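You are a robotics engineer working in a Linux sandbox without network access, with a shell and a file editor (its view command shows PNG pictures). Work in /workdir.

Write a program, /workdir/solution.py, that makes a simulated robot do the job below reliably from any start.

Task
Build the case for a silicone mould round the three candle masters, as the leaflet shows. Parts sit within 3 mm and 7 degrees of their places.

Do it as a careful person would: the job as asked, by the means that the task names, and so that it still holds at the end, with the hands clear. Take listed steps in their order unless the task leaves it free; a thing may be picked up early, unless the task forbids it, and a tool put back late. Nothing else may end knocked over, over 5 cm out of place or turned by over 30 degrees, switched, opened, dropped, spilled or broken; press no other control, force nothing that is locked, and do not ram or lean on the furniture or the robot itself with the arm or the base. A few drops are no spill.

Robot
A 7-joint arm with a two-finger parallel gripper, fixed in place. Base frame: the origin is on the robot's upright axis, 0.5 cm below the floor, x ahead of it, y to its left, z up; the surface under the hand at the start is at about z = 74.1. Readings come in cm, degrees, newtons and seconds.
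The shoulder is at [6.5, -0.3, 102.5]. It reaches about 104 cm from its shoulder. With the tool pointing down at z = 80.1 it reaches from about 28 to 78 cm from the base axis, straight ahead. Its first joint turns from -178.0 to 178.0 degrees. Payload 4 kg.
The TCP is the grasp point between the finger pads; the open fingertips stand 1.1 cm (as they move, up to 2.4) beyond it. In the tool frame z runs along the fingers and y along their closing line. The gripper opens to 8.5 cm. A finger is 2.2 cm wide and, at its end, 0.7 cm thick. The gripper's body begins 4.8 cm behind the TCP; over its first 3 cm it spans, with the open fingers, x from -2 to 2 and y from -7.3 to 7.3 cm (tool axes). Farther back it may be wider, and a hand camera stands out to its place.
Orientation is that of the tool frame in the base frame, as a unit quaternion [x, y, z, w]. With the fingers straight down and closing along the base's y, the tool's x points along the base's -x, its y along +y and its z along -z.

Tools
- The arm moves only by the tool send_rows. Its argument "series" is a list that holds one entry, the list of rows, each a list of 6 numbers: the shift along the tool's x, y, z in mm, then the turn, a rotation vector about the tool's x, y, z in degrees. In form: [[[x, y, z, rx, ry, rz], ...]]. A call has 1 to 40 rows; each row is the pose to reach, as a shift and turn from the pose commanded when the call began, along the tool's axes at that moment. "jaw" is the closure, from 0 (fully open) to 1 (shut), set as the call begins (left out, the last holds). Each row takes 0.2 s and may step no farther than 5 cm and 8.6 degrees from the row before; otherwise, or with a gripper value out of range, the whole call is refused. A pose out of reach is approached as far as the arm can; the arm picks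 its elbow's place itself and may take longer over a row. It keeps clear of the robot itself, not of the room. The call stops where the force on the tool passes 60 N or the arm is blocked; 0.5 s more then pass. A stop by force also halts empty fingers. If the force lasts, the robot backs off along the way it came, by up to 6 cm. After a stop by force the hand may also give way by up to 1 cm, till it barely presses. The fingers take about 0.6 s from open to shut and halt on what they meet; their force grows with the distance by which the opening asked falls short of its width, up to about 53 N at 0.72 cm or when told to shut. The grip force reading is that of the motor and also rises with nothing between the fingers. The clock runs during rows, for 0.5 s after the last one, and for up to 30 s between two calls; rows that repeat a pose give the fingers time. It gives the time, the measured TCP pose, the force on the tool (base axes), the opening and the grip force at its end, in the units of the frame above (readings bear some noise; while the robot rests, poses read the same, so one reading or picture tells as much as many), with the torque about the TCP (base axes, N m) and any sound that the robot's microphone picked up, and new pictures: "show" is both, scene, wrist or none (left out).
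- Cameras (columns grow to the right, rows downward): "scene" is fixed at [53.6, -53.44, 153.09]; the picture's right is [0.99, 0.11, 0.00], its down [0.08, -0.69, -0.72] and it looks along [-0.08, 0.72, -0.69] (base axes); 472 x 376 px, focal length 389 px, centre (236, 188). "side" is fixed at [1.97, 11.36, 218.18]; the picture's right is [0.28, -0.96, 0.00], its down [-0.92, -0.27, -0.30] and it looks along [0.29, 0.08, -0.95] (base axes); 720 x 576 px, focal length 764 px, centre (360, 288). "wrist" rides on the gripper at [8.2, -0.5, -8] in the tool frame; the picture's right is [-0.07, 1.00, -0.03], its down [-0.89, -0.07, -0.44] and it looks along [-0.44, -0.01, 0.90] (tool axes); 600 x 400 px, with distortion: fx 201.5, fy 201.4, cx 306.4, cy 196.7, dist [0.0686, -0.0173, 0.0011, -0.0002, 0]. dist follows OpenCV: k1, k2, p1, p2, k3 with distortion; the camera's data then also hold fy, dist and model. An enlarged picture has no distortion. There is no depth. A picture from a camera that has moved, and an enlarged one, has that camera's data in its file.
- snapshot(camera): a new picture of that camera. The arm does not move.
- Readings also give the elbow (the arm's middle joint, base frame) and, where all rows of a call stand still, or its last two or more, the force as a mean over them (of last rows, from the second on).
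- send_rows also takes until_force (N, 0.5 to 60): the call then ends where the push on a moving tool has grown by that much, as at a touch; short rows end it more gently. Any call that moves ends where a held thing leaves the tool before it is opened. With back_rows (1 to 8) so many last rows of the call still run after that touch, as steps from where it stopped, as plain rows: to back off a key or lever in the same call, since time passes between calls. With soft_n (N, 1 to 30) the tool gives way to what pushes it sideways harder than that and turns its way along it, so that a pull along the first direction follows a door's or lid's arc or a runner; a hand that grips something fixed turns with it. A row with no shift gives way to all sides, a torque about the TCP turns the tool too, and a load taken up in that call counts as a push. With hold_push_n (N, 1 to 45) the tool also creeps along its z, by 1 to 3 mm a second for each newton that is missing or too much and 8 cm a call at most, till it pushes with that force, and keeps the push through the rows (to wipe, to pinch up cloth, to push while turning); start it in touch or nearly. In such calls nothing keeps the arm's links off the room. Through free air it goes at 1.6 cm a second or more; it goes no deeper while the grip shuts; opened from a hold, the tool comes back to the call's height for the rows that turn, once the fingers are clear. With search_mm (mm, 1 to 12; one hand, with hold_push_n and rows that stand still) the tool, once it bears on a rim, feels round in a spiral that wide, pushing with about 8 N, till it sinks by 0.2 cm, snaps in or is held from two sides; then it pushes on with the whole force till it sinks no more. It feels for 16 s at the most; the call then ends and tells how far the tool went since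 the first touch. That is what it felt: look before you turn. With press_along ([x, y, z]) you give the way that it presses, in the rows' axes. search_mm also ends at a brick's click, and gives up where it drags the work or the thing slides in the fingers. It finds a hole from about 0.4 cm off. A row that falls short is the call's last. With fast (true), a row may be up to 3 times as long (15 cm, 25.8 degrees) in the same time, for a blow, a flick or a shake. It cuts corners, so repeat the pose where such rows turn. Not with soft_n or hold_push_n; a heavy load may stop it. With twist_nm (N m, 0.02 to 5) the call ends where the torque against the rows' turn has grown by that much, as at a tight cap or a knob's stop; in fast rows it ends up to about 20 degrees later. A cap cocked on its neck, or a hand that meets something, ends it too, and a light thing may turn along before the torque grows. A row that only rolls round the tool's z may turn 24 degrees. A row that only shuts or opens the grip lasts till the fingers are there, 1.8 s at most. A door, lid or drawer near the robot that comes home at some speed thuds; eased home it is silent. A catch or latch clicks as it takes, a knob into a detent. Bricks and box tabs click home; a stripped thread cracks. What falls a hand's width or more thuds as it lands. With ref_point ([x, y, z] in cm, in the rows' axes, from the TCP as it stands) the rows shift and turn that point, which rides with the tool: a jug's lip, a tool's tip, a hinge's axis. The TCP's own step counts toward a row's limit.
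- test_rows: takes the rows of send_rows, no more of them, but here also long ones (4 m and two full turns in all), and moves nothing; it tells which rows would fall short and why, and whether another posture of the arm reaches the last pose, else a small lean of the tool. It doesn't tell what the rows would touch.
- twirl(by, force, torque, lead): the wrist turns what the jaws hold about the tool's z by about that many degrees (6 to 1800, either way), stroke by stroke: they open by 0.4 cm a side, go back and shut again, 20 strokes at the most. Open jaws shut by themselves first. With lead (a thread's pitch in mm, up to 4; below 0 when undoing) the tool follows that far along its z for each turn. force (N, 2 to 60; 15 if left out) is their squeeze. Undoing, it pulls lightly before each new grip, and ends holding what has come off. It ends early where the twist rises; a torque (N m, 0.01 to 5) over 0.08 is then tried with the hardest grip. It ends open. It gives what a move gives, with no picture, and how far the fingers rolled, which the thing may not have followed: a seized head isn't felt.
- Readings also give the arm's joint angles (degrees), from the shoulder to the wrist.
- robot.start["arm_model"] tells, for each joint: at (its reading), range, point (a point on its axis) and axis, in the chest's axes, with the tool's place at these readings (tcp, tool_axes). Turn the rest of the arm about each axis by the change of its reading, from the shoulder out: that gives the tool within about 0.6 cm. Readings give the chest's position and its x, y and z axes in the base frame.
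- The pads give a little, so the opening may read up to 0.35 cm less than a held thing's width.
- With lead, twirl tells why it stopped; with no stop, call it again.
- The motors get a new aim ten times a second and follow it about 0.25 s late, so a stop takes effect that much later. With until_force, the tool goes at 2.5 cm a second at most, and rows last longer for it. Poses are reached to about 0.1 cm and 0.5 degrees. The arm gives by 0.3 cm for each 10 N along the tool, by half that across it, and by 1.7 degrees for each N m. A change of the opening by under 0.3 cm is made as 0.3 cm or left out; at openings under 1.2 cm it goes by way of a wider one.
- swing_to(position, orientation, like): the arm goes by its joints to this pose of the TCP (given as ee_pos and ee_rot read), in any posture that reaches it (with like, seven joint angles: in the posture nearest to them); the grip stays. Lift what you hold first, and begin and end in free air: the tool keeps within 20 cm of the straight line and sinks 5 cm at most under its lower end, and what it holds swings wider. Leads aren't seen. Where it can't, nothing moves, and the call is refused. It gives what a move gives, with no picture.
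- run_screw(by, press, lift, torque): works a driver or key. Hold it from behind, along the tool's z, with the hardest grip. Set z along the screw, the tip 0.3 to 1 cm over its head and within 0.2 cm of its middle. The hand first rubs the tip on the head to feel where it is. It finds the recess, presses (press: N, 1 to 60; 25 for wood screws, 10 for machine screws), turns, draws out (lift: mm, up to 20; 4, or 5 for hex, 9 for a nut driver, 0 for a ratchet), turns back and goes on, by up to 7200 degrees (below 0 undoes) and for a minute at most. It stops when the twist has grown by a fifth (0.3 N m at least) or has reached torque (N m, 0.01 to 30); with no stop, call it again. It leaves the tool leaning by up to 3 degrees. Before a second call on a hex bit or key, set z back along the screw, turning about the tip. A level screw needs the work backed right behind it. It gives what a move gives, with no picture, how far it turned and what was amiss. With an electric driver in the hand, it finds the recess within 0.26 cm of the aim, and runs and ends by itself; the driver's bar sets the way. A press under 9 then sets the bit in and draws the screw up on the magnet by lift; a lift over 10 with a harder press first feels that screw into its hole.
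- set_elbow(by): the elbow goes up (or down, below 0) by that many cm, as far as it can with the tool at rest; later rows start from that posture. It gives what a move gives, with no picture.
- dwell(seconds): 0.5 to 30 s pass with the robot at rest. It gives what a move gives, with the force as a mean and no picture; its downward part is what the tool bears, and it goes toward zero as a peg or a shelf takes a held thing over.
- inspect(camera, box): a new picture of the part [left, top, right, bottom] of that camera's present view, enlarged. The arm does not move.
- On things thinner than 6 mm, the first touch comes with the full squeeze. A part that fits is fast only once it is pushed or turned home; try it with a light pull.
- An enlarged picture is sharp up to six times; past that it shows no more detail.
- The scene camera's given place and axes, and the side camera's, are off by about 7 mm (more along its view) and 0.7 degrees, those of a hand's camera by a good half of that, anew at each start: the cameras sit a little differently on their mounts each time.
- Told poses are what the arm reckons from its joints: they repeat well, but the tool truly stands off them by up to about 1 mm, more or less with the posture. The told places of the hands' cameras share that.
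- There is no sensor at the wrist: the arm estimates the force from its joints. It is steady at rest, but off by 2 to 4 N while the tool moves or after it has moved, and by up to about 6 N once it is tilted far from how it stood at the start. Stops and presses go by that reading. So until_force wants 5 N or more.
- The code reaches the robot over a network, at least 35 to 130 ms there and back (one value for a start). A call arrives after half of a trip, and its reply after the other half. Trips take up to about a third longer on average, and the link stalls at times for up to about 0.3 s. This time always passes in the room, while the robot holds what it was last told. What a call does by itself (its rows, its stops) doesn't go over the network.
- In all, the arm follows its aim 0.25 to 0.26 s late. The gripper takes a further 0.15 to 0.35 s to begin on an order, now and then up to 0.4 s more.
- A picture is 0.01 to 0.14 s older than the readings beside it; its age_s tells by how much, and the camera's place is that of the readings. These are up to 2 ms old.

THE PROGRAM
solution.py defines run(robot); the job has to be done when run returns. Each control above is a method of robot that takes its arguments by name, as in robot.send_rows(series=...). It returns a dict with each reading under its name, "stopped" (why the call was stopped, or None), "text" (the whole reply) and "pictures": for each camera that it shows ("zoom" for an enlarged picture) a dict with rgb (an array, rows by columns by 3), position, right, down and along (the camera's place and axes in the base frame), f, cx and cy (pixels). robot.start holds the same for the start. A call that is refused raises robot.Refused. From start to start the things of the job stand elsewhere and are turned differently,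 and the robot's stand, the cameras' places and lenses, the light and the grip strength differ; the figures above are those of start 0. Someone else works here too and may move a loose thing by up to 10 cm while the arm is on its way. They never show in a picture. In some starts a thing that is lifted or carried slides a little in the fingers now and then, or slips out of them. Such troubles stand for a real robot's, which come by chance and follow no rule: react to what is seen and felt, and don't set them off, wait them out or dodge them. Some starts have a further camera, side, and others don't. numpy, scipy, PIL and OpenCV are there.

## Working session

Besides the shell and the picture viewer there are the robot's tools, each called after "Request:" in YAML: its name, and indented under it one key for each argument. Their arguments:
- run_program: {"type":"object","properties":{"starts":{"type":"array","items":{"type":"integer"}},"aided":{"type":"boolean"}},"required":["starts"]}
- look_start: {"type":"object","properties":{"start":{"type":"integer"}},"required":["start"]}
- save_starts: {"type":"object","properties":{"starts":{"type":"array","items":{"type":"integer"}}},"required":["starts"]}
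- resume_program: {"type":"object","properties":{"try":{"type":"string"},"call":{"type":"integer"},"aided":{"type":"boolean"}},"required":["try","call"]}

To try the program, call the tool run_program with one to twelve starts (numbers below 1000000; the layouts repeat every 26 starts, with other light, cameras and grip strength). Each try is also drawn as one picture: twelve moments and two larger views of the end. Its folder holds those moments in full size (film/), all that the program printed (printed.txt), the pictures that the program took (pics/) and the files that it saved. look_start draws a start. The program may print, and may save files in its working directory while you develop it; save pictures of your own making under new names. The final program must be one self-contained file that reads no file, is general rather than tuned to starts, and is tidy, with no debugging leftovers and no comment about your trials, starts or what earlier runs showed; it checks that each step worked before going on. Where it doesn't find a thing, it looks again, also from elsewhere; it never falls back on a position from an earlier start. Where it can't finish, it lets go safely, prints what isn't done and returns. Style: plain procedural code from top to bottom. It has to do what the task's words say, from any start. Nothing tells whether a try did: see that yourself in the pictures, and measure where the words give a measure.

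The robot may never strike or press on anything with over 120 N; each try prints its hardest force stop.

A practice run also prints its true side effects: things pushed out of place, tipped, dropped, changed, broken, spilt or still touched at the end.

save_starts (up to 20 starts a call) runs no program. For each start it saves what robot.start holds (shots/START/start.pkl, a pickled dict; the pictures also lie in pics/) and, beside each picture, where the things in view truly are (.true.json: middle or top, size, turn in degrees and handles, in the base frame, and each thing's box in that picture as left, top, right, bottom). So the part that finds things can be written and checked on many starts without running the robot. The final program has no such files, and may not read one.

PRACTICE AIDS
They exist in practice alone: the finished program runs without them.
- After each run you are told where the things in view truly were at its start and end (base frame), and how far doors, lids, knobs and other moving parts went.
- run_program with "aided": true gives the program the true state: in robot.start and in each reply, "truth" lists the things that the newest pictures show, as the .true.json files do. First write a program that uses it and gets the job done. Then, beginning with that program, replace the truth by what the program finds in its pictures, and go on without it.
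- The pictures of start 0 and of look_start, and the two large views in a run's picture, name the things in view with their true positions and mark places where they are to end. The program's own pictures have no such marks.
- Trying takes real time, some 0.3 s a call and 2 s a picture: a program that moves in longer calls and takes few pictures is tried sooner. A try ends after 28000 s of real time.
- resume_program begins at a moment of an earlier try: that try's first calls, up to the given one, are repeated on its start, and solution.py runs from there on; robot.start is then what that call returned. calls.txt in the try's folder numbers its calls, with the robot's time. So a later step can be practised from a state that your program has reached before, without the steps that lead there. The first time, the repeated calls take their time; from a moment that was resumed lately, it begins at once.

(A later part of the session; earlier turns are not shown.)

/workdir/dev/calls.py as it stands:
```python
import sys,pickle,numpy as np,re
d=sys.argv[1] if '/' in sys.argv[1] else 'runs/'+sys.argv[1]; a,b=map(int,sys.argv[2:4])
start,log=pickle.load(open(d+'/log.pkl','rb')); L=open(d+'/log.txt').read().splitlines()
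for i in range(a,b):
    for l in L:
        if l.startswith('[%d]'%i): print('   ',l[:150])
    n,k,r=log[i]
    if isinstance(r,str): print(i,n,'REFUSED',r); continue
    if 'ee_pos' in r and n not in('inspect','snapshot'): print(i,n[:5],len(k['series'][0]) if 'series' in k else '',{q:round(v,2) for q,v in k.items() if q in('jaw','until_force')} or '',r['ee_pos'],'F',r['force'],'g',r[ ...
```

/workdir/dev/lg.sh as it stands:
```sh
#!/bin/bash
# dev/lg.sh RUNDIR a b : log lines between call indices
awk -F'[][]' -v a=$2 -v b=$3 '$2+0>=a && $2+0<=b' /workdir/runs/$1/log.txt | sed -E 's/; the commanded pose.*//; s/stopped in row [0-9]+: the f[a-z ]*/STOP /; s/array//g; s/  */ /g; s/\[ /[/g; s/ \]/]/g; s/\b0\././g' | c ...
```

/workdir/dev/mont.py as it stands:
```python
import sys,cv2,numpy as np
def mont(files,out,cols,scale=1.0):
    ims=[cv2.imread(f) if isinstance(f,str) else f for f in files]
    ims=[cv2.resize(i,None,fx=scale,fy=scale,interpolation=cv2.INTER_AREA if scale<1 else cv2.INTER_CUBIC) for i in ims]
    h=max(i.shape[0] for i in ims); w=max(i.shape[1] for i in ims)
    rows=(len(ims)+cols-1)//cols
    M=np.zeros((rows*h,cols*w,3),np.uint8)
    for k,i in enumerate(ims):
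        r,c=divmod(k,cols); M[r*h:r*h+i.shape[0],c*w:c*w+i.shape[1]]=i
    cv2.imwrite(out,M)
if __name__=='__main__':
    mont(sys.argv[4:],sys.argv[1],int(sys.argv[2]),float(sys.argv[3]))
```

```bash
cd /workdir && wc -l src/*.py && cat src/75_handle.py src/90_run.py
```

```text
   16 src/10_head.py
  174 src/20_geometry.py
  191 src/30_motion.py
   87 src/40_pictures.py
   69 src/45_colour.py
  117 src/50_fit.py
  118 src/55_plate.py
  107 src/60_find.py
   55 src/62_leaflet.py
   31 src/63_fallen.py
  131 src/65_survey.py
  150 src/68_review.py
  344 src/70_plan.py
  306 src/75_handle.py
   48 src/90_run.py
 1944 total
# ---------------------------------------------------------------- handling

def holding(w):
    return bool(w.held is not None and w.gap > 0.4 * w.grip.width and w.reply["gripper_force"] > 10)


def rise(w):
    """Draws the hand up till it, and what it holds, is clear of the things under it, and then away from the wall."""
    cloud = obstacles(w)
    top = cloud[norm(cloud[:, :2] - w.aim[:2, 3], axis=1) < 8, 2].max(initial=0)
    lowest = moved(w.aim, (0, 0, fingertip(0)))[2]
    if w.held is not None:
        lowest = min(lowest, skin(w, w.held)[:, 2].min())
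    by = max(clear_level(w), top + 2) - lowest
    if by > 0.3:
        glide(w, [within_reach(w, raised(w.aim, step), STRETCH) for step in (min(by, 3.5), by)], speed=8)
    if not np.allclose(off_wall(w, w.aim), w.aim):
        glide(w, [off_wall(w, w.aim)], speed=8)


def let_go(w, gap):
    """Opens the fingers so far, draws the hand up and opens it fully."""
    w.held = None
    set_gap(w, gap)
    rise(w)
    set_gap(w, FULL_GAP)


def still_there(w, thing):
    """Whether the hand camera shows the thing where the fingers are about to meet it."""
    return shown_in(w, thing, [take_picture(w, corners_of(w, thing))])


def pick_up(w, plan):
    """Takes the part and lifts it. False if it is not well in the hand then."""
    part, grip = plan.part, plan.grip
    if not travel(w, plan.pick.way[2]) or not confirm(w, part, look_at(w, part)) or in_place(part):
        return False
    pick = best_pick(w, part, grip, surroundings(w, part, part.pose))
    if np.isinf(pick.cost):
        return False
    down, lifted, high = pick.way
    if norm(turn_of(inv(w.aim) @ high)) > 10 and not travel(w, high):
        return False
    set_gap(w, pick.gap)
    if glide(w, [high, lifted, down], until_force=12) and still_there(w, part):
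        set_gap(w, 0)
        w.held, w.grip = part, grip
        clear = within_reach(w, raised(lifted, 0.6 * (high - lifted)[2, 3]), STRETCH)
        if abs(w.gap - grip.width) < 0.3 + 0.2 * grip.width and holding(w):
            if glide(w, [lifted, clear, high], speed=8) and holding(w) and measure_grip(w):
                rise(w)
                return holding(w)
            if holding(w):
                glide(w, [clear, lifted, down], until_force=7)
    LOG('GRASP FAILED', w.reply["stopped"], w.gap, w.tool[2, 3] - down[2, 3])
    let_go(w, pick.gap)
    return False


def show_face(w):
    """Rolls the hand where both cameras see a held panel edge-on. Gives the pose to roll back to, or None."""
    sight = w.aim[:3, 3] - w.robot.start["pictures"]["scene"]["position"]
    if w.grip.width > 1 or abs(w.aim[:3, 1] @ sight) > 0.33 * norm(sight):
        return None
    cloud = obstacles(w)
    for up, roll in product((1.5, 3.5), (15, -15, 25, -25, 35, -35, 50, -50, 70, -70)):
        way = [within_reach(w, raised(w.aim, up), STRETCH) @ frame(turn=(0, 0, k * roll / 4)) for k in range(5)]
        if abs(way[-1][:3, 1] @ sight) > 0.4 * norm(sight) and all(
                posture(w, pose) is not None and load_clearance(w, pose, cloud) > 1 for pose in way[1:]):
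            glide(w, [way[0], way[-1]], until_force=10)
            return way[0]
    return None


def measure_grip(w, error=np.eye(4)):
    """Measures how the held part sits in the fingers, where it may have slid. False if it is not made out.

    The error is how far off the hand sees the things on the table.
    """
    part, best = w.held, None
    unrolled = show_face(w)
    pictures = look_at(w, part)
    for picture in pictures[1:]:
        picture.told = error @ picture.told
    across = np.abs(w.grip.pose[1, :3]).round()
    square = abs(w.gap + 0.05 - w.grip.width) < 0.12
    loose = np.r_[0.6 - 0.54 * across, 1 + 4 * np.maximum(across, not square)]
    trials = [(0, 0, (0.06,) * 3 + (0.5,) * 3, (8, 5, 4))]
    trials += [(*slide, loose, (32, 22, 15, 10, 7, 5, 4)) for slide in product((0, 0.6, 1.4, 2.4), (0, 10, -10))]
    pads = w.tool @ frame((0, 0, fingertip(w.gap) - 0.8))
    for sag, pivot, spread, reaches in trials:
        guess = raised(pads @ frame(turn=(0, pivot, 0)) @ inv(pads) @ w.tool @ w.grip.pose, -sag)
        result = fit_pose(w, part.kind, guess, pictures, all_but(w, part), spread, reaches)
        turned = norm(turn_of(inv(w.tool @ w.grip.pose) @ result.pose))
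        result.merit = result.on_edge.sum() / (result.in_view.sum() + 10) - min(turned, 6) / 100
        if best is None or result.merit > best.merit + 0.03:
            best = result
        if best.merit > 0.8 and spread is loose:
            break
    d = inv(w.tool @ w.grip.pose) @ best.pose; LOG('hold', 'SLID' if norm(d[:3, 3]) > .25 else '', d[:3, 3], turn_of(d), best.on_edge, best.in_view, 'rolled' if unrolled is not None else '')
    if best.merit > 0.45:
        w.grip.pose, part.pose = inv(w.tool) @ best.pose, best.pose
    if unrolled is not None and holding(w):
        glide(w, [unrolled], until_force=10)
    return best.merit > 0.45 and holding(w)


def measure_base(w, base):
    """How far off the hand sees the thing that is to take the held part; None if that has been moved."""
    if base is None:
        return np.eye(4)
    seen = fit_pose(w, base.kind, base.pose, [take_picture(w, corners_of(w, base), 1.0)], all_but(w, base),
                    (0.1, 0.1, 0.04, 0.02, 0.02, 0.2), (6, 4, 3))
    LOG('base', seen.values[[0, 1, 2, 5]], seen.on_edge, seen.in_view)
    if seen.share > 0.6:
        return seen.pose @ inv(base.pose)
    return np.eye(4) if confirm(w, base, look_at(w, base)) else None


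def line_up(w, rest, turn):
    """Brings the held part right over its rest. Gives the part's pose in the rest, or None."""
    goal = pose_of(rest) @ turn
    for _ in range(5):
        hover = raised(goal, rest.depth + HOVER) @ inv(w.grip.pose)
        arrived = glide(w, [hover], until_force=10)
        if not arrived and holding(w):
            glide(w, [raised(w.aim, 1.0)])
        error = measure_base(w, rest.base) if holding(w) else None
        if error is None or not measure_grip(w, error):
            return None
        goal = error @ pose_of(rest) @ turn
        correction = inv(hover) @ raised(goal, rest.depth + HOVER) @ inv(w.grip.pose)
        if arrived and norm(correction[:3, 3]) < 0.25 and norm(turn_of(correction)) < 2:
            return goal
        if np.isinf(best_put(w, w.held, w.grip, rest, surroundings(w, w.held, goal)).cost):
            return None
    return None


def put_down(w, rest):
    """Sets the held part into a rest and lets go. False if it is not seen there afterwards."""
    part = w.held
    put = best_put(w, part, w.grip, rest, surroundings(w, part, pose_of(rest)))
    if np.isinf(put.cost):
        return False
    if not travel(w, put.way[2]) or not holding(w):
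        w.failed_holds += [put.way[0]] * (3 if holding(w) else 0)
        return False
    for attempt, nudge in enumerate(((0, 0), (0, 0.12), (0, -0.12), (0.12, 0), (-0.12, 0), (0, 0.26), (0, -0.26))):
        goal = line_up(w, rest, put.turn)
        if goal is None:
            return False
        aim = goal @ frame((*nudge, 0)) @ inv(w.grip.pose)
        glide(w, [raised(aim, rest.depth + HOVER / 2)], speed=3, until_force=7)
        glide(w, [raised(aim, -0.6)], speed=2, until_force=7)
        LOG('down', (w.reply["stopped"] or '')[:30], (inv(goal) @ part.pose)[:3, 3], w.reply["force"], w.gap)
        if holding(w) and 0.2 < part.pose[2, 3] - goal[2, 3] < min(rest.depth - 0.35, 0.7 * rest.depth):
            glide(w, [raised(aim, -0.6)], speed=2, until_force=15)
            LOG('PUSH', (inv(goal) @ part.pose)[:3, 3])
        if not holding(w):
            return False
        if part.pose[2, 3] - goal[2, 3] < (HOVER if rest.base is None else 0.35 + 0.05 * min(attempt, 4)):
            part.pose = pose_of(rest) @ put.turn
            let_go(w, put.gap)
            return confirm(w, part, look_at(w, part))
    return False


def slide_along(w, plan):
    """Sets the fingertips on a lying part and slides it. False if it is not seen where it should be then."""
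    part, (high, near, *path) = plan.part, plan.way
    if not travel(w, high) or not confirm(w, part, look_at(w, part)):
        return False
    set_gap(w, plan.gap)
    if (glide(w, [high, near, path[0]], until_force=12) and still_there(w, part)
            and not glide(w, [raised(path[0], -2)], speed=1, until_force=6)):
        sunk = w.tool[2, 3] - path[0][2, 3] - 0.3
        glide(w, [raised(path[0], sunk)])
        LOG('press', sunk, w.reply["force"])
        glide(w, [raised(pose, sunk) for pose in path[1:]], speed=4, until_force=20)
        LOG('pressed', w.reply["stopped"], w.reply["force"])
        part.pose = plan.goal
    let_go(w, plan.gap)
    return confirm(w, part, look_at(w, part))


def pull_plate(w):
    """Takes the plate by its middle peg, or by the master on it, and draws it to where its seats are in reach."""
    way = plan_pull(w)
    if way is None or not travel(w, way[0]):
        return
    set_gap(w, PULL_GAP)
    if glide(w, way[:3], until_force=12) and still_there(w, w.plate):
        set_gap(w, 0)
        if w.gap > 0.5:
            glide(w, way[3:], until_force=25)
            LOG('PULL', w.gap, (way[3] - way[2])[:3, 3], w.reply["stopped"], w.reply["force"])
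            set_pose(w, w.plate, frame((*(w.tool - way[2])[:2, 3], 0)) @ w.plate.pose)
    let_go(w, PULL_GAP)
    review(w, w.plate.pose[:3, 3])


def carry_out(w, plan):
    """Makes one planned move of a part. False if anything went amiss."""
    if plan.rest is None:
        return slide_along(w, plan)
    if plan.part is not w.held and not pick_up(w, plan):
        w.failed_holds.append(plan.pick.way[0])
        return False
    return put_down(w, plan.rest)


def set_aside(w):
    """Lowers the held part on to a free spot, however it is held, and lets go."""
    spot = free_spot(w, w.held)
    travel(w, hand_pose(np.r_[spot[:2], clear_level(w) + 12], bearing(w, spot)))
    if holding(w):
        glide(w, [raised(w.aim, spot[2] - w.aim[2, 3])], until_force=7)
    let_go(w, w.grip.width + 1)


# ---------------------------------------------------------------- the job

def plan_room(w, parts, seat):
    """Moves that take a loose neighbour away from these parts and their seat."""
    wanted = np.vstack([skin(w, part) for part in parts] + [pose_of(seat)[:3, 3]])
    plans = []
    for other in things_of(w, *COUNTS):
        if other.kind != seat.kind and not (other.lost or in_place(other)) and distance_to(w, other, wanted).min() < 9:
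            rests = [rest for rest in table_rests(w, other) + slot_rests(w, other)
                     if distance_to(w, SimpleNamespace(kind=other.kind, pose=pose_of(rest)), wanted).min() > 10]
            plans.append(plan_move(w, other, rests))
    return plans


def next_move(w, seat, regrasp):
    """The best move towards filling this seat, or None.

    A part that was begun with comes first. Where no part can be taken, a loose neighbour is moved away.
    """
    parts = [part for part in things_of(w, seat.kind) if not in_place(part)]
    parts = [part for part in parts if part is w.held] or [part for part in parts if part.begun] or parts
    parts = [part for part in parts if not part.lost] or [part for part in parts if seek(w, part)]
    plans = [] if regrasp else [plan_move(w, part, [seat]) for part in parts]
    if all(plan.cost > 25 for plan in plans):
        plans += [plan_detour(w, part, seat) for part in parts]
    if parts and w.held is None and all(np.isinf(plan.cost) for plan in plans):
        plans = plan_room(w, parts, seat)
    plans = [plan for plan in plans if np.isfinite(plan.cost)]
    return min(plans, key=lambda plan: plan.cost + norm(plan.part.pose[:3, 3] - w.shoulder) / 20, default=None)


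def fill(w, seat):
    """Brings a part into this seat, looking round and trying again after each setback. False if it gave up."""
    stuck = 0
    for _ in range(16):
        if not seek(w, w.plate):
            return False
        if w.held is None and not seats_in_reach(w):
            pull_plate(w)
        plan = next_move(w, seat, regrasp=stuck > 1) if stuck < 4 else None
        LOG('==', seat.kind, w.reply['time_s'], plan and SAY(plan, seat))
        if plan is None and w.held is None:
            return False
        part = plan.part if plan else w.held
        part.begun = True
        went_well = plan and carry_out(w, plan)
        if plan and holding(w):
            rise(w)
            base = plan.rest.base
            if base is not None and base.lost:
                review(w, base.pose[:3, 3])
            else:
                stuck += 1
            continue
        if holding(w):
            set_aside(w)
        elif w.held is not None:
            LOG('LOST', w.reply["stopped"], w.gap)
            let_go(w, w.grip.width + 1)
        stuck = 0
        if not went_well or (plan.rest is seat and not in_place(part)):
            part.lost = True
            review(w, part.pose[:3, 3])
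        if in_place(part):
            return True
    return False


def build(w):
    """Fills the seats in their order, then looks the case over and mends what is amiss."""
    for _ in range(2 * len(w.seats)):
        if not open_seats(w):
            review(w, w.plate.pose[:3, 3])
        if not open_seats(w) or not fill(w, open_seats(w)[0]):
            return


def withdraw(w):
    """Sets down whatever is still held, and takes the hand back to where it began."""
    if w.held is not None:
        set_aside(w)
    travel(w, w.home)


def make_world(robot):
    """All that the program knows of the robot and the table."""
    start = robot.start
    w = SimpleNamespace(robot=robot, shapes=make_shapes(), things=[], seats=[], held=None, grip=None,
                        scale=np.eye(4), mount_error={"wrist": np.eye(4), "scene": np.eye(4)}, calibrated=[],
                        wall=np.array([0, 0, 0, 100.0]), brink=None, failed_holds=[])
    note(w, start)
    w.aim = w.home = w.tool
    w.mount = inv(w.tool) @ told_pose(start["pictures"]["wrist"])
    first, second = start["arm_model"]["point"][:2]
    w.shoulder = start["chest position"] + np.r_[first[:2], second[2]] @ np.array(start["chest axes"])
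    return w


def prepare(w):
    """Finds the things, calibrates the cameras and reads the leaflet. Gives the name of what it misses, or None."""
    if not find_plate(w):
        return "plate"
    survey(w)
    if w.brink is None:
        return "table's edge"
    order = read_leaflet(w) if things_of(w, "leaflet") else None
    if order is None:
        return "leaflet's view from above"
    calibrate_scene_camera(w)
    w.seats = make_seats(w, order)
    w.table_bounds = ConvexHull(obstacles(w)[:, :2]).equations
    w.easy_grips = {kind: [grip for grip in grips(w, kind) if grip.cost < 6] for kind in COUNTS}
    for kind in unknown_parts(w):
        if not seek(w, add_thing(w, kind, raised(w.plate.pose, -50), lost=True)):
            return NAMES[kind]
    LOG(order, w.calibrated, np.diag(w.scale), dump(w, 'w0.pkl'))
    return None


def run(robot):
    w = make_world(robot)
    try:
        missing = prepare(w)
        if missing is None:
            build(w)
        else:
            print("Nothing is built. Not found:", missing)
    except (robot.Refused, ValueError) as problem:
        print("The work is broken off:", problem)
    withdraw(w)
    undone = [NAMES[kind] for kind, count in COUNTS.items() if sum(map(in_place, things_of(w, kind))) < count]
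    print("Not in place: " + ", ".join(undone) if undone else "The case is built.")
```

```bash
cd /workdir && dev/lg.sh runs/030_start261 215 345 | cut -c1-200; ls runs/030_start261 | head -30; cat runs/030_start261/printed.txt | tail
```

```text
calls.txt
film
film.png
holds.pkl
log.pkl
log.txt
pics
printed.txt
solution.py
w.pkl
w0.pkl
wr267.pkl
wr488.pkl
wr514.pkl
wr728.pkl
Not in place: tie bar, short panelawk: fatal: cannot open file `/workdir/runs/runs/030_start261/log.txt' for reading: No such file or directory
```

```bash
cd /workdir && dev/lg.sh 030_start261 215 345 | cut -c1-200
```

```text
[218] hold [-.04 .09 .02] [.28 .05 .08] [132 220] [137 220] 
[221] base [.01 -.04 .02 .04] [218] [218]
[223] hold SLID [.26 -.09 .02] [.22 .1 .24] [127 164] [140 164] 
[225] base [.02 -.04 .02 .02] [208] [208]
[227] hold [-. -.03 -.] [.47 -.16 .11] [114 122] [139 163] 
[229] down STOP [.15 -.02 .02] [-.7, 1.1, -.1] .37
[234] confirm long [. .09 .01 -.14 .08 .01] [172 91] [180 91]
[234] == long 388.8 cost 3 pick [. .] put [. .] x0.0 w0.4 r67 -> seat
[237] confirm long [-.03 .08 . -.34 .09 -.05] [154 153] [162 154]
[240] still long [-.04 .01 -.01 -.15 .22 .05] [152] [152]
[244] hold [.03 .03 .05] [-.42 .03 .18] [111 214] [137 215] 
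[247] base [-.03 .04 -. .03] [139] [139]
[249] hold [-.02 .02 .03] [.72 -.09 .02] [116 165] [137 166] 
[251] down STOP [-.08 .07 .05] [-2.0, -2.1, .7] .37
[256] confirm long [. .11 -.01 .1 -.03 .09] [165 149] [180 150]
[256] == short 428.1 cost 5 pick [. .] put [. .] x0.0 w0.4 r63 -> seat
[259] confirm short [-.03 .03 .01 .03 .05 .25] [132 132] [132 132]
[262] still short [.03 -.04 -. .08 .15 -.07] [130] [132]
[264] GRASP FAILED stopped in row 9: the held thing left the tool
[267] REVIEW [66.16 17.76 90.31]
[276] confirm block [. .06 -. -. . .12] [103 149 109 142 127] [134 154 154 146 131]
[276] still stepped [.03 -.03 .05 .14 .16 -.] [6 0 0 0 0] [6 0 0 0 0]
[276] still post [.01 . .01 -.11 .11 -.12] [0 0 0 61 0] [0 0 0 69 0]
[276] still post [-.01 -.04 -. .19 -.02 -.48] [51 0 0 0 51] [64 0 0 0 51]
[276] confirm short [-.27 -.86 -. -9.06 -.14 2.77] [40 0 0 41 67] [126 39 147 163 212]
[276] confirm tie [-.06 .04 -. -.18 -.13 .16] [98 0 91 156 102] [100 0 94 156 102]
[276] search short .93 (([66.2 , 19.08, 80.54]), ([.01, 1. , -.02]))
[277] TRUTH short wall panel [66.1, 19.1, 80.5] 150.0 90 z0 2.0
[277] TRUTH panel block [67.5, 19.2, 79.3] -45.0 0 z0 .0
[277] == short 461.1 cost 37 pick [-29. -1.] put [60. -.] x0.9 w6.6 r61 -> SLOT[-1. . .]
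[280] confirm short [.04 -.01 -.09 -.7 -.02 -.15] [197 177] [212 185]
[283] still short [-.11 -.08 -.02 -.25 -.51 -.64] [197] [212]
[287] hold [-.17 -.07 -.07] [-.51 .1 -.62] [188 118] [198 119] 
[293] base [-.03 .02 -. -.01] [21] [34]
[295] hold [. . .] [-.02 -.04 -.18] [193 50] [198 50] 
[297] down STOP [1.84 -.04 -.01] [-1.9, 3.6, 2.4] 6.6
[299] base [.04 .04 -. -.04] [32] [49]
[301] hold [-. -. .] [-.04 .04 -.01] [196 50] [198 50] 
[303] down STOP [1.89 .15 .01] [-.1, 1.7, 3.8] 6.6
[305] base [.02 .02 -. .02] [8] [19]
[307] confirm block [.03 .2 -. . -. -.13] [14 65] [19 72]
[309] hold [. . .] [.02 .01 .01] [189 50] [198 50] 
[311] down STOP [1.91 -.19 -.02] [-1.4, 1.9, 3.0] 6.6
[313] base [.01 -.08 -. -.01] [43] [52]
[315] hold [-. -. .] [-.01 .02 -.01] [194 50] [198 50] 
[317] down STOP [1.9 .03 .02] [-.1, 1.5, 1.5] 6.6
[319] base [.01 -.09 -. -.01] [40] [48]
[321] hold [-. . .] [. .02 .] [196 50] [198 50] 
[323] down STOP [1.81 .01 -.02] [-.2, 3.7, 2.3] 6.6
[325] base [.04 -.09 -.01 .] [44] [51]
[327] hold [. . -.] [-.01 -.01 -.02] [196 51] [198 51] 
[329] down STOP [1.95 .27 .04] [-.4, .6, 3.1] 6.6
[331] base [.02 -.08 -. -.] [41] [49]
[333] hold [-. -. .] [. -. .01] [195 50] [198 50] 
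[335] down STOP [1.73 -.16 -.04] [.6, 1.6, 3.8] 6.6
[336] == short 536.8 cost 36 pick held put [61. -.] x1.0 w6.6 r68 -> SLOT[-1. . .]
[339] base [-.01 -.08 -. -.] [39] [47]
[341] hold [. -. -.] [. . .02] [195 50] [198 50] 
[343] down STOP [1.81 -.09 -.04] [-.3, 1.3, 3.5] 6.6
[345] base [.02 -.08 -.01 -.01] [42] [51]
```

View /workdir/runs/030_start261/film.png

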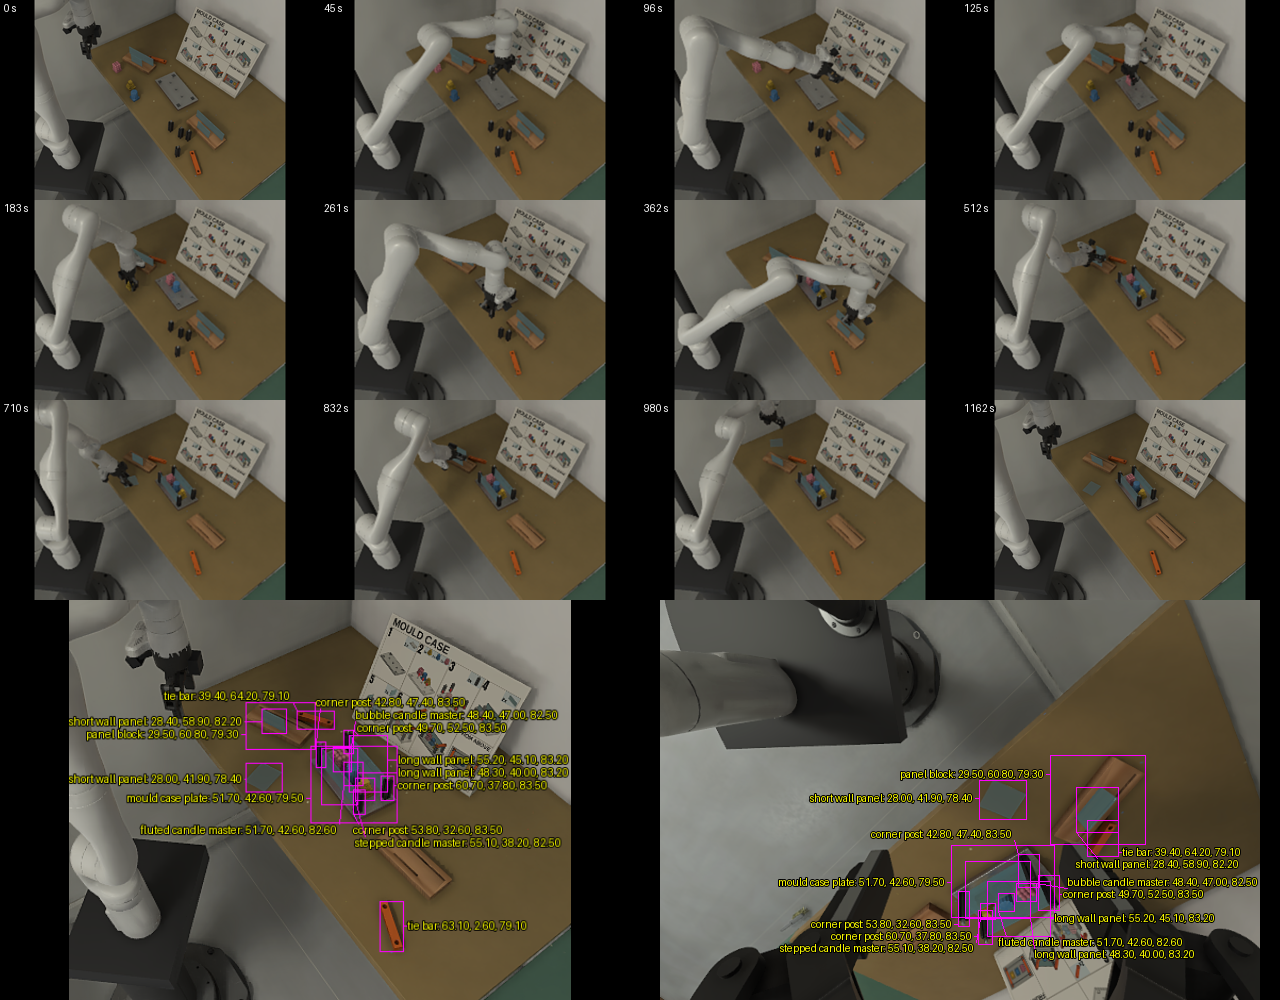

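```bash
cd /workdir && python3 dev/calls.py runs/030_start261 286 312 | cut -c1-260; ls runs/030_start261/pics | sed -n 150,175p; cat dev/t14.py; cat src/70_plan.py
```

```text
    [287] hold  [-0.17 -0.07 -0.07] [-0.51  0.1  -0.62] [188 118] [198 119] 
287 swing   [55.88, 16.43, 96.53] F [-0.1, 1.1, 1.6] g 6.6 81.6  
288 swing   [39.49, 43.87, 93.08] F [-0.7, 0.7, 0.0] g 6.6 81.6  
289 swing   [25.89, 51.41, 99.17] F [-0.7, 1.2, -1.4] g 6.6 81.5  
290 swing   [29.52, 60.73, 95.23] F [-1.2, 1.6, 3.0] g 6.6 81.5  
291 send_ 4 {'until_force': 10} [29.48, 60.73, 86.02] F [1.1, 1.8, 1.9] g 6.6 81.6  
    [293] base [-0.03  0.02 -0.   -0.01] [21] [34]
    [295] hold  [0. 0. 0.] [-0.02 -0.04 -0.18] [193  50] [198  50] 
295 send_ 1 {'until_force': 7} [29.45, 60.74, 85.6] F [0.3, 2.0, 2.0] g 6.6 81.3  
296 send_ 7 {'until_force': 7} [29.5, 60.74, 85.61] F [-1.9, 3.6, 2.4] g 6.6 81.4  stopped in row 4: the force on the tool changed by as much as was asked; the commanded pos
    [297] down stopped in row 4: the force on [ 1.84 -0.04 -0.01] [-1.9, 3.6, 2.4] 6.6
297 send_ 1 {'until_force': 10} [29.48, 60.67, 86.02] F [-1.3, 1.9, 1.4] g 6.6 81.1  
    [299] base [ 0.04  0.04 -0.   -0.04] [32] [49]
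    [301] hold  [-0. -0.  0.] [-0.04  0.04 -0.01] [196  50] [198  50] 
301 send_ 1 {'until_force': 7} [29.38, 60.57, 85.67] F [-1.6, 2.2, 2.8] g 6.6 81.6  
302 send_ 7 {'until_force': 7} [29.37, 60.6, 85.67] F [-0.1, 1.7, 3.8] g 6.6 81.7  stopped in row 3: the force on the tool changed by as much as was asked; the commanded pos
    [303] down stopped in row 3: the force on [1.89 0.15 0.01] [-0.1, 1.7, 3.8] 6.6
303 send_ 1 {'until_force': 10} [29.46, 60.72, 86.06] F [-0.2, 1.6, 0.4] g 6.6 81.8  
    [305] base [ 0.02  0.02 -0.    0.02] [8] [19]
    [307] confirm block [ 0.03  0.2  -0.    0.   -0.   -0.13] [14 65] [19 72]
    [309] hold  [0. 0. 0.] [0.02 0.01 0.01] [189  50] [198  50] 
309 send_ 1 {'until_force': 7} [29.4, 60.67, 85.66] F [-0.5, 2.3, 3.4] g 6.6 81.4  
310 send_ 7 {'until_force': 7} [29.44, 60.76, 85.66] F [-1.4, 1.9, 3.0] g 6.6 81.7  stopped in row 3: the force on the tool changed by as much as was asked; the commanded pos
    [311] down stopped in row 3: the force on [ 1.91 -0.19 -0.02] [-1.4, 1.9, 3.0] 6.6
311 send_ 1 {'until_force': 10} [29.33, 60.48, 86.05] F [0.5, 1.1, 0.3] g 6.6 81.7  
172_zoom.png
175_zoom.json
175_zoom.png
179_zoom.json
179_zoom.png
180_zoom.json
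180_zoom.png
183_zoom.json
183_zoom.png
184_zoom.json
184_zoom.png
185_zoom.json
185_zoom.png
192_zoom.json
192_zoom.png
193_zoom.json
193_zoom.png
195_zoom.json
195_zoom.png
196_zoom.json
196_zoom.png
200_zoom.json
200_zoom.png
203_zoom.json
203_zoom.png
204_zoom.json
# overlays of the believed held part (before the measurement) on the measure_grip pictures: t14.py RUN n n ...
from lib import *
def state(d,n,cache={}):
    if d not in cache: cache.clear(); cache[d]=load(d),pickle.load(open('runs/%s/holds.pkl'%d,'rb')),pickle.load(open('runs/%s/w.pkl'%d,'rb'))
    (w,pic,out,log),H,_=cache[d]; import copy
    i,st,err=copy.deepcopy([h for h in H if h[0]+2==n][0]); w.things,w.held,w.grip=st; w.plate=things_of(w,'plate')[0]
    P=[pic(j) for j in range(len(out)) if out[j][0] in(i,i+1)]; w.tool=P[0].tool; P[1].tool=w.tool
    return w,P,err
if __name__=='__main__':
    ims=[]
    for n in map(int,sys.argv[2:]):
        w,P,err=state(sys.argv[1],n); P[1].told=err@P[1].told; w.held.pose=w.tool@w.grip.pose
        for p in P:
            im=np.ascontiguousarray(p.raw[:,:,::-1]); pts,sp,nr=outline(w.shapes[w.held.kind],p,inv(eye(w,p))@solid_pose(w,w.held)); k=unhidden(w,p,moved(solid_pose(w,w.held),pts),all_but(w,w.held))
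            for q in sp[k]: cv2.circle(im,tuple(np.round(q).astype(int).tolist()),1,(0,255,0),-1)
            ims.append(cv2.resize(im,(int(im.shape[1]*300/im.shape[0]),300),interpolation=cv2.INTER_AREA))
    mont([np.hstack(ims[i:i+2]) for i in range(0,len(ims),2)],'pics/m1.png',2)
# ---------------------------------------------------------------- where parts can rest

def make_rest(kind, base, offset, depth=0.0, cost=0.0):
    """A place for a part: its pose on a base thing (or on the table), and how deep it is set in there."""
    return SimpleNamespace(kind=kind, base=base, offset=offset, depth=depth, cost=cost)


def pose_of(rest):
    return rest.offset if rest.base is None else rest.base.pose @ rest.offset


def make_seats(w, order):
    """The places of the parts on the plate, in the order of the leaflet's steps."""
    pins = SOCKET_FLOOR + POST_TOP
    rows = [(kind, (k - 1) * PEG_PITCH, 0, 0, PLATE_TOP, PEG_TOP) for k, kind in enumerate(order)]
    rows += [("post", x, y, 0, SOCKET_FLOOR, PLATE_TOP) for y, x in product((POST_Y, -POST_Y), (POST_X, -POST_X))]
    rows += [("long", 0, y, 0, PLATE_TOP, pins) for y in (POST_Y, -POST_Y)]
    rows += [("short", x, 0, 90, PLATE_TOP, pins) for x in (-POST_X, POST_X)]
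    rows += [("tie", x, 0, 90, SOCKET_FLOOR + POST_SHOULDER, pins) for x in (-POST_X, POST_X)]
    return [make_rest(kind, w.plate, upright(moved(w.scale, (x, y, z)), yaw), (top - z) * w.scale[2, 2])
            for kind, x, y, yaw, z, top in rows]


def turns_of(w, kind):
    """The turns that leave a part looking the same."""
    if kind in MASTERS + ("post",):
        return [upright((0, 0, 0), yaw) for yaw in (0, 90, 180, 270)]
    over = frame(2 * centre_of(w, kind), (180, 0, 0))
    return [upright((0, 0, 0), yaw) @ flip for flip, yaw in product((np.eye(4), over), (0, 180))]


def in_place(part):
    return part.seat is not None and not part.lost


def open_seats(w):
    return [seat for seat in w.seats if not any(in_place(part) and part.seat is seat for part in w.things)]


def free_spot(w, part):
    """A place on the table, well within reach, that is far from all other things."""
    grid = table_grid(w.plate.pose[:3, 3], 0, w.plate.pose[2, 3], cell=1.0).reshape(-1, 3)
    room = KDTree(obstacles(w, part)[:, :2]).query(grid[:, :2])[0]
    away = grid[:, :2] - w.shoulder[:2]
    merit = (room.clip(0, 16) - 3 * (beyond(w.table_bounds, grid) + 3).clip(0)
             - 0.4 * (np.abs(norm(away, axis=1) - 52) - 6).clip(0) - 0.03 * np.abs(heading(away.T) - w.ahead))
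    return grid[merit.argmax()]


def table_rests(w, part):
    """The ways to set a part down on a free spot; the more easily it would topple, the more they cost."""
    spot, rests = free_spot(w, part), []
    stances = [(0, 0, 0), (0, 90, 0)]
    if part.kind != "post":
        stances.append((0, 22, 0) if part.kind in MASTERS else (90, 0, 0))
    for stance, yaw in product(stances, (0, 45, 90, 135, 180, 270)):
        turn = frame(turn=stance) @ frame(-centre_of(w, part.kind))
        size = np.ptp(moved(turn @ w.scale, w.shapes[part.kind].box), axis=0)
        if yaw < 180 or (stance[1] and part.kind in MASTERS + ("post",)):
            pose = upright(spot + (0, 0, size[2] / 2), bearing(w, spot) + yaw) @ turn
            rests.append(make_rest(part.kind, None, pose, cost=size[2] / size[:2].min() + stance[1] % 90 / 3))
    return [rest for rest in rests if rest.cost < 10]


def slot_rests(w, part):
    """The ways to stand a panel in the empty slots of the blocks, on its foot or on its end."""
    rests = []
    for block, side in product(things_of(w, "block") if part.kind in PANELS else [], (-1, 1)):
        slot = frame(moved(w.scale, (0, side * SLOT_Y, SLOT_FLOOR)))
        on_end = frame((0, 0, size_of(w, part.kind)[0] / 2), (0, 90, 0)) @ frame(-centre_of(w, part.kind))
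        if not block.lost and not overlaps(w, "short", block.pose @ slot, all_but(w, part)):
            stances = [on_end] + [np.eye(4)] * (part.kind == "short" or side < 0)
            depth = (BLOCK_TOP - SLOT_FLOOR) * w.scale[2, 2]
            rests += [make_rest(part.kind, block, slot @ stance, depth, 2.0 + 2 * (stance is on_end))
                      for stance in stances]
    return rests


# ---------------------------------------------------------------- choosing grasps

def size_of(w, kind):
    return np.ptp(moved(w.scale, w.shapes[kind].box), axis=0)


def grip_sites(w, kind, tilt):
    """Where a part can be held with the hand at this tilt.

    A site is its cost, the part's width there, the part's stance, a point in that stance, and how far
    beyond the point the fingertips reach.
    """
    length, width, top = size_of(w, kind)
    sine = np.sin(np.radians(tilt))
    low = 0.25 + 0.9 * abs(sine)
    standing, on_side = np.eye(4), frame((0, top / 2, width / 2), (90, 0, 0))
    if kind == "post":
        return [(cost, width, standing, (0, 0, top - 3.2), bite) for cost, bite in ((0, 1.6), (4, 0))]
    if abs(tilt) > 90:
        return [(6, width, standing, (sine, 0, 1.3), 0)]
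    if kind in MASTERS:
        x, half, z = moved(w.scale, HEADS[kind])
        return [(0, width, standing, (sine, 0, low), 0)] + [
            (8, 2 * half, upright((0, 0, 0), yaw), (x + sine, 0, z + low), 0)
            for yaw in ((0, 30, -30) if kind == "fluted" else (0,))]
    sites = []
    for share in (0, -0.12, 0.12, -0.25, 0.25, -0.36, 0.36):
        cost, x = 10 * abs(share), share * length
        if kind == "tie":
            sites += [(cost, width, standing, (x + sine, 0, low), 0), (cost, top, on_side, (x + sine, 0, low), 0)]
        else:
            sites += [(cost, width, standing, (x, 0, top - 1), 1.0), (cost + 4, width, standing, (x, 0, top - 1), 0.2),
                      (cost + 4, top, on_side, (x, 0, 1.1 * abs(sine)), 0)]
    return sites


def grips(w, kind):
    """The ways to hold a part, best first: cost, width, and the part's pose in the tool frame."""
    options = []
    tilts = (-90, -72, -60, -52, -45, -37, -30, -15, -7, 0, 5, 10, 17, 25, 33, 40, 47, 55, 62, 75, 90)
    for tilt in tilts + (-125, 145) * (kind in MASTERS):
        for cost, width, stance, point, bite in grip_sites(w, kind, tilt):
            pose = inv(hand_pose(point, 0, tilt) @ frame((0, 0, bite - fingertip(width)))) @ stance
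            body = np.delete(hand_boxes(width), [0, 1, 2, 4, 5, 6], axis=0)
            if box_clearance(body, moved(pose @ w.scale, w.shapes[kind].skin)) > 0.3:
                options.append(SimpleNamespace(cost=cost + abs(tilt) / (12 if tilt > 0 else 8), width=width, pose=pose))
    return sorted(options, key=lambda grip: grip.cost)


def clear_level(w):
    """A height over the finished case and all loose parts."""
    return w.plate.pose[2, 3] + (SOCKET_FLOOR + POST_TOP) * w.scale[2, 2] + 2.5


def way_cost(w, way, gap, cloud):
    """What speaks against the open hand taking this way; infinite if it cannot."""
    postures = []
    for pose in way:
        postures.append(posture(w, pose))
        if postures[-1] is None:
            return np.inf
    boxes = hand_boxes(gap)
    heights = plane_clearance(boxes, min(way, key=lambda pose: pose[2, 3]), np.array([0, 0, 1, -w.plate.pose[2, 3]]))
    if heights.min() < -0.1 or heights[8:].min() < 0.8:
        return np.inf
    clearance = 3.0
    for (first, last), share in product(zip(way, way[1:]), (0, 0.3, 0.6)):
        clearance = min(clearance, clearance_of(w, boxes, first + share * (last - first), cloud))
        if clearance < 0.15:
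            return np.inf
    turn, _, _, bend, _, _, roll = postures[1]
    tried = sum(np.exp(-norm(way[0] - pose) / 2 - norm(turn_of(inv(pose) @ way[0])) / 25) for pose in w.failed_holds)
    return 1.0 / clearance + tried ** 2 + abs(roll) / 400 + max(0, 25 - bend) / 10 + max(0, turn - 90) / 5


def best_hold(w, kind, pose, grip, straight, cloud, askew=((0, 0),)):
    """The best way for the hand to hold a part at this pose by this grip, leaning or turned as askew allows.

    The way leads straight out by so much, then on till the part and the fingers are clear.
    """
    best = SimpleNamespace(cost=np.inf)
    pads = frame((0, 0, fingertip(grip.width) - 0.8))
    own = moved(pose @ w.scale, w.shapes[kind].skin)
    tips_touch = kind in PANELS and grip.width > 1
    cloud = np.vstack([own, cloud - (0, 0, 0.3 * tips_touch)])
    for turn in turns_of(w, kind):
        square = pose @ turn @ inv(grip.pose)
        out = straight * ((0, 0, 1) - square[2, 1] * square[:3, 1])
        rise = max(clear_level(w) - own[:, 2].min(), own[:, 2].max() + 4 - square[2, 3], straight)
        for (lean, skew), play in product(askew if square[2, 2] < -0.3 else (), (2.0, 0.9)):
            penalty = abs(lean) / max(grip.width, 1) + abs(skew) / 3
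            if penalty + 2 / play < best.cost:
                tool = raised(square @ pads @ frame(turn=(lean, 0, 0) + skew * square[2, :3]) @ inv(pads),
                              grip.width * abs(lean) / 90)
                way = [tool, frame(out) @ tool, within_reach(w, frame((*out[:2], rise)) @ tool)]
                gap = min(grip.width + play + abs(skew) / 10, FULL_GAP)
                cost = penalty + way_cost(w, way, gap, cloud)
                if cost < best.cost:
                    best = SimpleNamespace(cost=cost, way=way, gap=gap, turn=turn)
    return best


def surroundings(w, part, pose):
    cloud = obstacles(w, part)
    return cloud[norm(cloud - pose[:3, 3], axis=1) < 42]


def best_pick(w, part, grip, cloud):
    """The best way to take a part. A standing panel or a lying bar leans or turns to suit the closing fingers."""
    straight, askew = 1.0, [(0, 0)]
    if grip.width < 1:
        straight, askew = 2.2, [(lean, 0) for lean in (0, 2, -2, 4, -4, 6, -6, 9, -9)]
    elif grip.width < 3 and np.ptp(skin(w, part)[:, 2]) < 3:
        askew = [(0, skew) for skew in (0, 25, -25, 38, -38, 50, -50)] + [(lean, 0) for lean in (10, -10, 18, -18)]
    return best_hold(w, part.kind, part.pose, grip, straight, cloud, askew)


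def best_put(w, part, grip, rest, cloud):
    return best_hold(w, part.kind, pose_of(rest), grip, rest.depth + HOVER, cloud)


def plan_move(w, part, rests):
    """The best grip for taking the part to one of the rests, with the holds at both ends."""
    best = SimpleNamespace(cost=np.inf)
    around, *clouds = [surroundings(w, part, pose) for pose in [part.pose] + [pose_of(rest) for rest in rests]]
    for grip in [w.grip] if part is w.held else grips(w, part.kind):
        if grip.cost + min([rest.cost for rest in rests], default=np.inf) + 2.5 >= best.cost:
            break
        pick = SimpleNamespace(cost=0) if part is w.held else best_pick(w, part, grip, around)
        for rest, cloud in zip(rests, clouds):
            cost = grip.cost + pick.cost + rest.cost
            if cost + 1 < best.cost:
                put = best_put(w, part, grip, rest, cloud)
                if cost + put.cost < best.cost:
                    best = SimpleNamespace(cost=cost + put.cost, part=part, grip=grip, pick=pick, put=put, rest=rest)
    return best


def lengthwise(w, part):
    """The heading of a lying part's longest side."""
    return heading(max(part.pose[:2, :3].T * size_of(w, part.kind)[:, None], key=norm))


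def laid_flat(w, part):
    """The pose of a part once it no longer leans on anything."""
    up = max(np.vstack([part.pose[:3, :3].T, -part.pose[:3, :3].T]), key=lambda axis: axis[2])
    centre = moved(part.pose, centre_of(w, part.kind))
    pose = frame(centre, np.degrees(np.cross(up, (0, 0, 1)))) @ frame(-centre) @ part.pose
    return raised(pose, w.plate.pose[2, 3] - moved(pose @ w.scale, w.shapes[part.kind].skin)[:, 2].min())


def plan_press(w, part, shifts, cloud):
    """The best way to set the fingertips on a lying part and to take it through these shifts."""
    best = SimpleNamespace(cost=np.inf)
    own, along = skin(w, part), lengthwise(w, part)
    length, width = np.ptp(own @ direction(along)), np.ptp(own @ direction(along + 90))
    for share, yaw, tilt in product((0, -0.22, 0.22), range(0, 360, 30), (0, 20, 35, 50, -20, -35)):
        spot = moved(part.pose, centre_of(w, part.kind)) + share * length * direction(along)
        spot[2] = own[norm((own - spot)[:, :2], axis=1) < 1.5, 2].max() + 0.5 + 1.1 * abs(np.sin(np.radians(tilt)))
        field = np.maximum((width - 3.5, length * (1 - 2 * abs(share)) - 3.5), 0.01)
        gap = min(7, *field / (np.abs(direction(yaw)[:2]) + 1e-6))
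        cost = abs(tilt) / 20 + 10 * abs(share) + (7 - gap) / 2
        if cost < best.cost:
            path = [shift @ hand_pose(spot, along + yaw, tilt) @ frame((0, 0, -fingertip(gap))) for shift in shifts]
            way = [within_reach(w, raised(path[0], clear_level(w) - spot[2])), raised(path[0], 3), *path]
            cost += way_cost(w, way + [raised(path[-1], 3)], gap, cloud)
            if cost < best.cost and clearance_of(w, hand_boxes(gap), path[0], own) > 0.2:
                best = SimpleNamespace(cost=cost, part=part, rest=None, way=way, gap=gap,
                                       goal=shifts[-1] @ laid_flat(w, part))
    return best


def slide_paths(w, part):
    """The ways to slide a lying part into the open without touching anything new, shortest first: effort and shifts."""
    own, centre = skin(w, part)[::3], moved(part.pose, centre_of(w, part.kind))
    near = [thing for thing in all_but(w, part) if distance_to(w, thing, own).min() < 27]
    axes = upright(centre, lengthwise(w, part))

    def room(shift):
        points = moved(shift, own)
        return np.array([distance_to(w, thing, points).min() for thing in near]
                        + [(points @ w.wall[:3]).min() + w.wall[3], w.brink @ shift @ axes[:, 3] - 2])

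    needed = np.minimum(room(np.eye(4)) - 0.25, 0.7)
    moves = product(range(-24, 25, 3), range(-12, 13, 3), range(-60, 61, 20))
    even = np.linspace(0, 1, 9)
    early, late = (2 * even).clip(0, 1), (2 * even - 1).clip(0, 1)
    for effort, x, y, yaw in sorted((np.hypot(x, y) / 2 + abs(yaw) / 10, x, y, yaw) for x, y, yaw in moves):
        for along, across in ((even, even), (even, late), (early, late)):
            shifts = [axes @ upright((k * x, n * y, 0), n * yaw) @ inv(axes) for k, n in zip(along, across)]
            if room(shifts[-1]).min() > 2.2 and all((room(shift) > needed).all() for shift in shifts[1:]):
                yield effort, shifts
                break


def plan_slide(w, part, options, to_beat):
    """The best way to slide a lying part to where it can be taken by one of these grips, unless to_beat is better."""
    best, cloud = to_beat, surroundings(w, part, part.pose)
    for effort, shifts in slide_paths(w, part):
        if effort + options[0].cost + 11 > best.cost:
            break
        later = SimpleNamespace(kind=part.kind, pose=shifts[-1] @ laid_flat(w, part))
        cost = effort + 7 + min(grip.cost + best_pick(w, later, grip, cloud).cost for grip in options)
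        if cost < best.cost:
            plan = plan_press(w, part, shifts, cloud)
            plan.cost += cost
            best = min(best, plan, key=lambda p: p.cost)
    return best


def plan_detour(w, part, seat):
    """The first move of the best way to the seat on which the part is slid aside, or set down and taken anew."""
    stops = table_rests(w, part) + slot_rests(w, part)
    options = grips(w, part.kind)
    clouds = [surroundings(w, part, pose_of(rest)) for rest in [seat] + stops]
    holds = np.array([[best_put(w, part, grip, rest, cloud).cost for grip in options]
                      for rest, cloud in zip([seat] + stops, clouds)])
    to_go = np.r_[0, np.full(len(stops), np.inf)]
    for _ in range(4):
        by_grip = (holds + to_go[:, None]).min(0) + [grip.cost for grip in options]
        to_go[1:] = (holds[1:] + by_grip).min(1) + [stop.cost + 8 for stop in stops]
    for stop, cost in zip(stops, to_go[1:]):
        stop.cost = cost
    plan = plan_move(w, part, stops)
    for grip, cost in zip(options, by_grip):
        grip.cost = cost
    level = [grip for grip in options if np.isfinite(grip.cost)
             and any(abs((part.pose @ turn @ inv(grip.pose))[2, 1]) < 0.65 for turn in turns_of(w, part.kind))]
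    if level and part is not w.held and np.ptp(skin(w, part)[:, 2]) < 5.5:
        return plan_slide(w, part, sorted(level, key=lambda grip: grip.cost)[:20], plan)
    return plan


def seats_in_reach(w, shift=(0, 0, 0)):
    """Whether the hand could well set a part into each open seat, were the plate shifted so."""
    cloud = obstacles(w, w.plate, *things_of(w, *COUNTS))
    return all(any(best_hold(w, seat.kind, frame(shift) @ pose_of(seat), grip, seat.depth + HOVER, cloud).cost < 8
                   for grip in w.easy_grips[seat.kind]) for seat in open_seats(w))


def plan_pull(w):
    """The hand's way for drawing the plate by its middle to the nearest free place with all seats in reach, or None."""
    own, middle = skin(w, w.plate)[::3], moved(solid_pose(w, w.plate), (0, 0, PLATE_TOP))
    others = landmarks(w, w.plate)
    cloud = obstacles(w, w.plate, *[part for part in riders(w, w.plate) if within(w, part, middle, 0.5)])

    def room(shift):
        points = own + shift
        return np.array([distance_to(w, thing, points).min() for thing in others]
                        + [(points @ w.brink[:3]).min() + w.brink[3]])

    needed = np.minimum(room(0) - 0.1, 0.7)
    for distance, aside in product((3, 4.5, 6, 8, 10, 12), sorted(range(-180, 180, 10), key=abs)):
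        shift = -distance * direction(bearing(w, middle) + aside)
        if (all((room(share * shift) > needed).all() for share in (0.25, 0.5, 0.75, 1))
                and seats_in_reach(w, shift * (1 - 1 / distance)) and seats_in_reach(w, shift)):
            ways = []
            for yaw in (0, 180):
                down = hand_pose(middle + (0, 0, fingertip(0) + 0.2), heading(w.plate.pose[:3, 0]) + yaw)
                ways.append([within_reach(w, raised(down, 12)), raised(down, 4), down, frame(shift) @ down])
            way = min(ways, key=lambda way: way_cost(w, way, PULL_GAP, cloud))
            if np.isfinite(way_cost(w, way, PULL_GAP, cloud)):
                return way
    return None
```

```bash
cd /workdir && ls runs/030_start261/pics | grep -E '^(29[0-9]|30[0-9]|60[0-9]|61[0-9])_.*png' | tr '\n' ' '; python3 dev/mont.py pics/m1.png 3 1 runs/030_start261/pics/{293,294,295,299,300,301}_zoom.png; dev/lg.sh 030_start261 526 640 | grep -v hold | cut -c1-150
```

```text
292_zoom.png 293_zoom.png 295_zoom.png 296_zoom.png 299_zoom.png 307_zoom.png 309_zoom.png 600_zoom.png 604_zoom.png 605_zoom.png 606_zoom.png 610_zoom.png 612_zoom.png 613_zoom.png 617_zoom.png 618_zoom.png 619_zoom.png [526] TRUTH short wall panel [26.0, 46.6, 78.4] 31.0 90 z0 .0
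[526] == short 735.1 cost 36 pick [40. 1.] put [-50. .] x-1.1 w6.6 r53 -> SLOT[-1. . .]
[529] confirm short [.07 .01 -.03 .21 -.03 -.11] [196 212] [196 212]
[532] still short [-.01 .04 -.02 .72 .04 .01] [194] [196]
[539] base [-.06 -.05 .02 .01] [107] [119]
[543] down STOP [-1.47 -.09 -.01] [-.3, 2.5, 3.3] 6.6
[545] base [-.05 -.04 .02 .02] [106] [120]
[549] down STOP [-1.7 .12 -.01] [.3, 2.6, 2.5] 6.6
[551] base [-.07 -.06 .02 .] [109] [120]
[555] down STOP [-1.54 -.06 -.02] [-.4, .3, 3.3] 6.6
[557] base [-.12 -.01 .01 -.04] [107] [119]
[561] down STOP [-1.32 -.05 .06] [.1, 1.8, 2.8] 6.6
[563] base [-.11 -.05 .01 .02] [107] [119]
[567] down STOP [-1.37 .09 -.01] [1.0, 2.2, 3.4] 6.6
[569] base [-.1 -.02 .01 .02] [104] [119]
[573] down STOP [-1.45 .24 -.06] [-2.0, 1.5, 2.4] 6.6
[575] base [-.11 -.01 .02 .01] [109] [119]
[579] down STOP [-1.47 -.28 .02] [-.1, 1.4, 3.4] 6.6
[580] == short 802.1 cost 35 pick held put [-50. -.] x-1.2 w6.6 r68 -> SLOT[-1. . .]
[583] base [-.12 .01 .02 .] [106] [119]
[587] down STOP [-1.27 -.04 .04] [-.5, 1.7, 3.7] 6.6
[589] base [-.11 -.01 .01 .02] [106] [119]
[593] down STOP [-1.31 .1 -.] [.3, 1.8, 3.9] 6.6
[595] base [-.12 .11 -. .01] [101] [119]
[599] down STOP [-1.44 -.13 -.04] [.4, 2.6, 2.2] 6.6
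[601] base [-.1 .09 -. .04] [88] [119]
[605] down STOP [-.97 .03 -.02] [-.6, .5, 1.1] 6.6
[606] PUSH [-.99 -.03 -.02]
[608] base [-.07 .01 . .03] [93] [119]
[612] down STOP [-1. . .04] [-1.5, .9, 2.4] 6.6
[613] PUSH [-.98 -.01 .05]
[615] base [-.16 -.05 . -.01] [93] [119]
[619] down STOP [-1.15 .28 .01] [1.1, -.2, 2.9] 6.6
[621] base [-.05 .14 -.03 .04] [82] [119]
[625] down STOP [-1.45 -.18 .05] [-.4, 1.7, 3.0] 6.6
[626] == short 847.3 cost 35 pick held put [-50. -.] x-1.3 w6.6 r68 -> SLOT[-1. . .]
[629] base [-.06 .12 -.02 .03] [87] [119]
[633] down STOP [-1.45 -.06 -.06] [-.5, 2.2, 4.3] 6.6
[635] base [-.06 .12 -.02 .05] [90] [119]
[639] down STOP [-.95 .13 .05] [-2.7, 1.7, 5.2] 6.6
[640] PUSH [-.93 .09 .04][ WARN:0@0.013] global loadsave.cpp:275 findDecoder imread_('runs/030_start261/pics/294_zoom.png'): can't open/read file: check file path/integrity
[ WARN:0@0.025] global loadsave.cpp:275 findDecoder imread_('runs/030_start261/pics/300_zoom.png'): can't open/read file: check file path/integrity
[ WARN:0@0.026] global loadsave.cpp:275 findDecoder imread_('runs/030_start261/pics/301_zoom.png'): can't open/read file: check file path/integrity
Traceback (most recent call last):
  File "/workdir/dev/mont.py", line 12, in <module>
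    mont(sys.argv[4:],sys.argv[1],int(sys.argv[2]),float(sys.argv[3]))
    ~~~~^^^^^^^^^^^^^^^^^^^^^^^^^^^^^^^^^^^^^^^^^^^^^^^^^^^^^^^^^^^^^^
  File "/workdir/dev/mont.py", line 4, in mont
    ims=[cv2.resize(i,None,fx=scale,fy=scale,interpolation=cv2.INTER_AREA if scale<1 else cv2.INTER_CUBIC) for i in ims]
         ~~~~~~~~~~^^^^^^^^^^^^^^^^^^^^^^^^^^^^^^^^^^^^^^^^^^^^^^^^^^^^^^^^^^^^^^^^^^^^^^^^^^^^^^^^^^^^^^^
cv2.error: OpenCV(4.12.0) /io/opencv/modules/imgproc/src/resize.cpp:4208: error: (-215:Assertion failed) !ssize.empty() in function 'resize'
```

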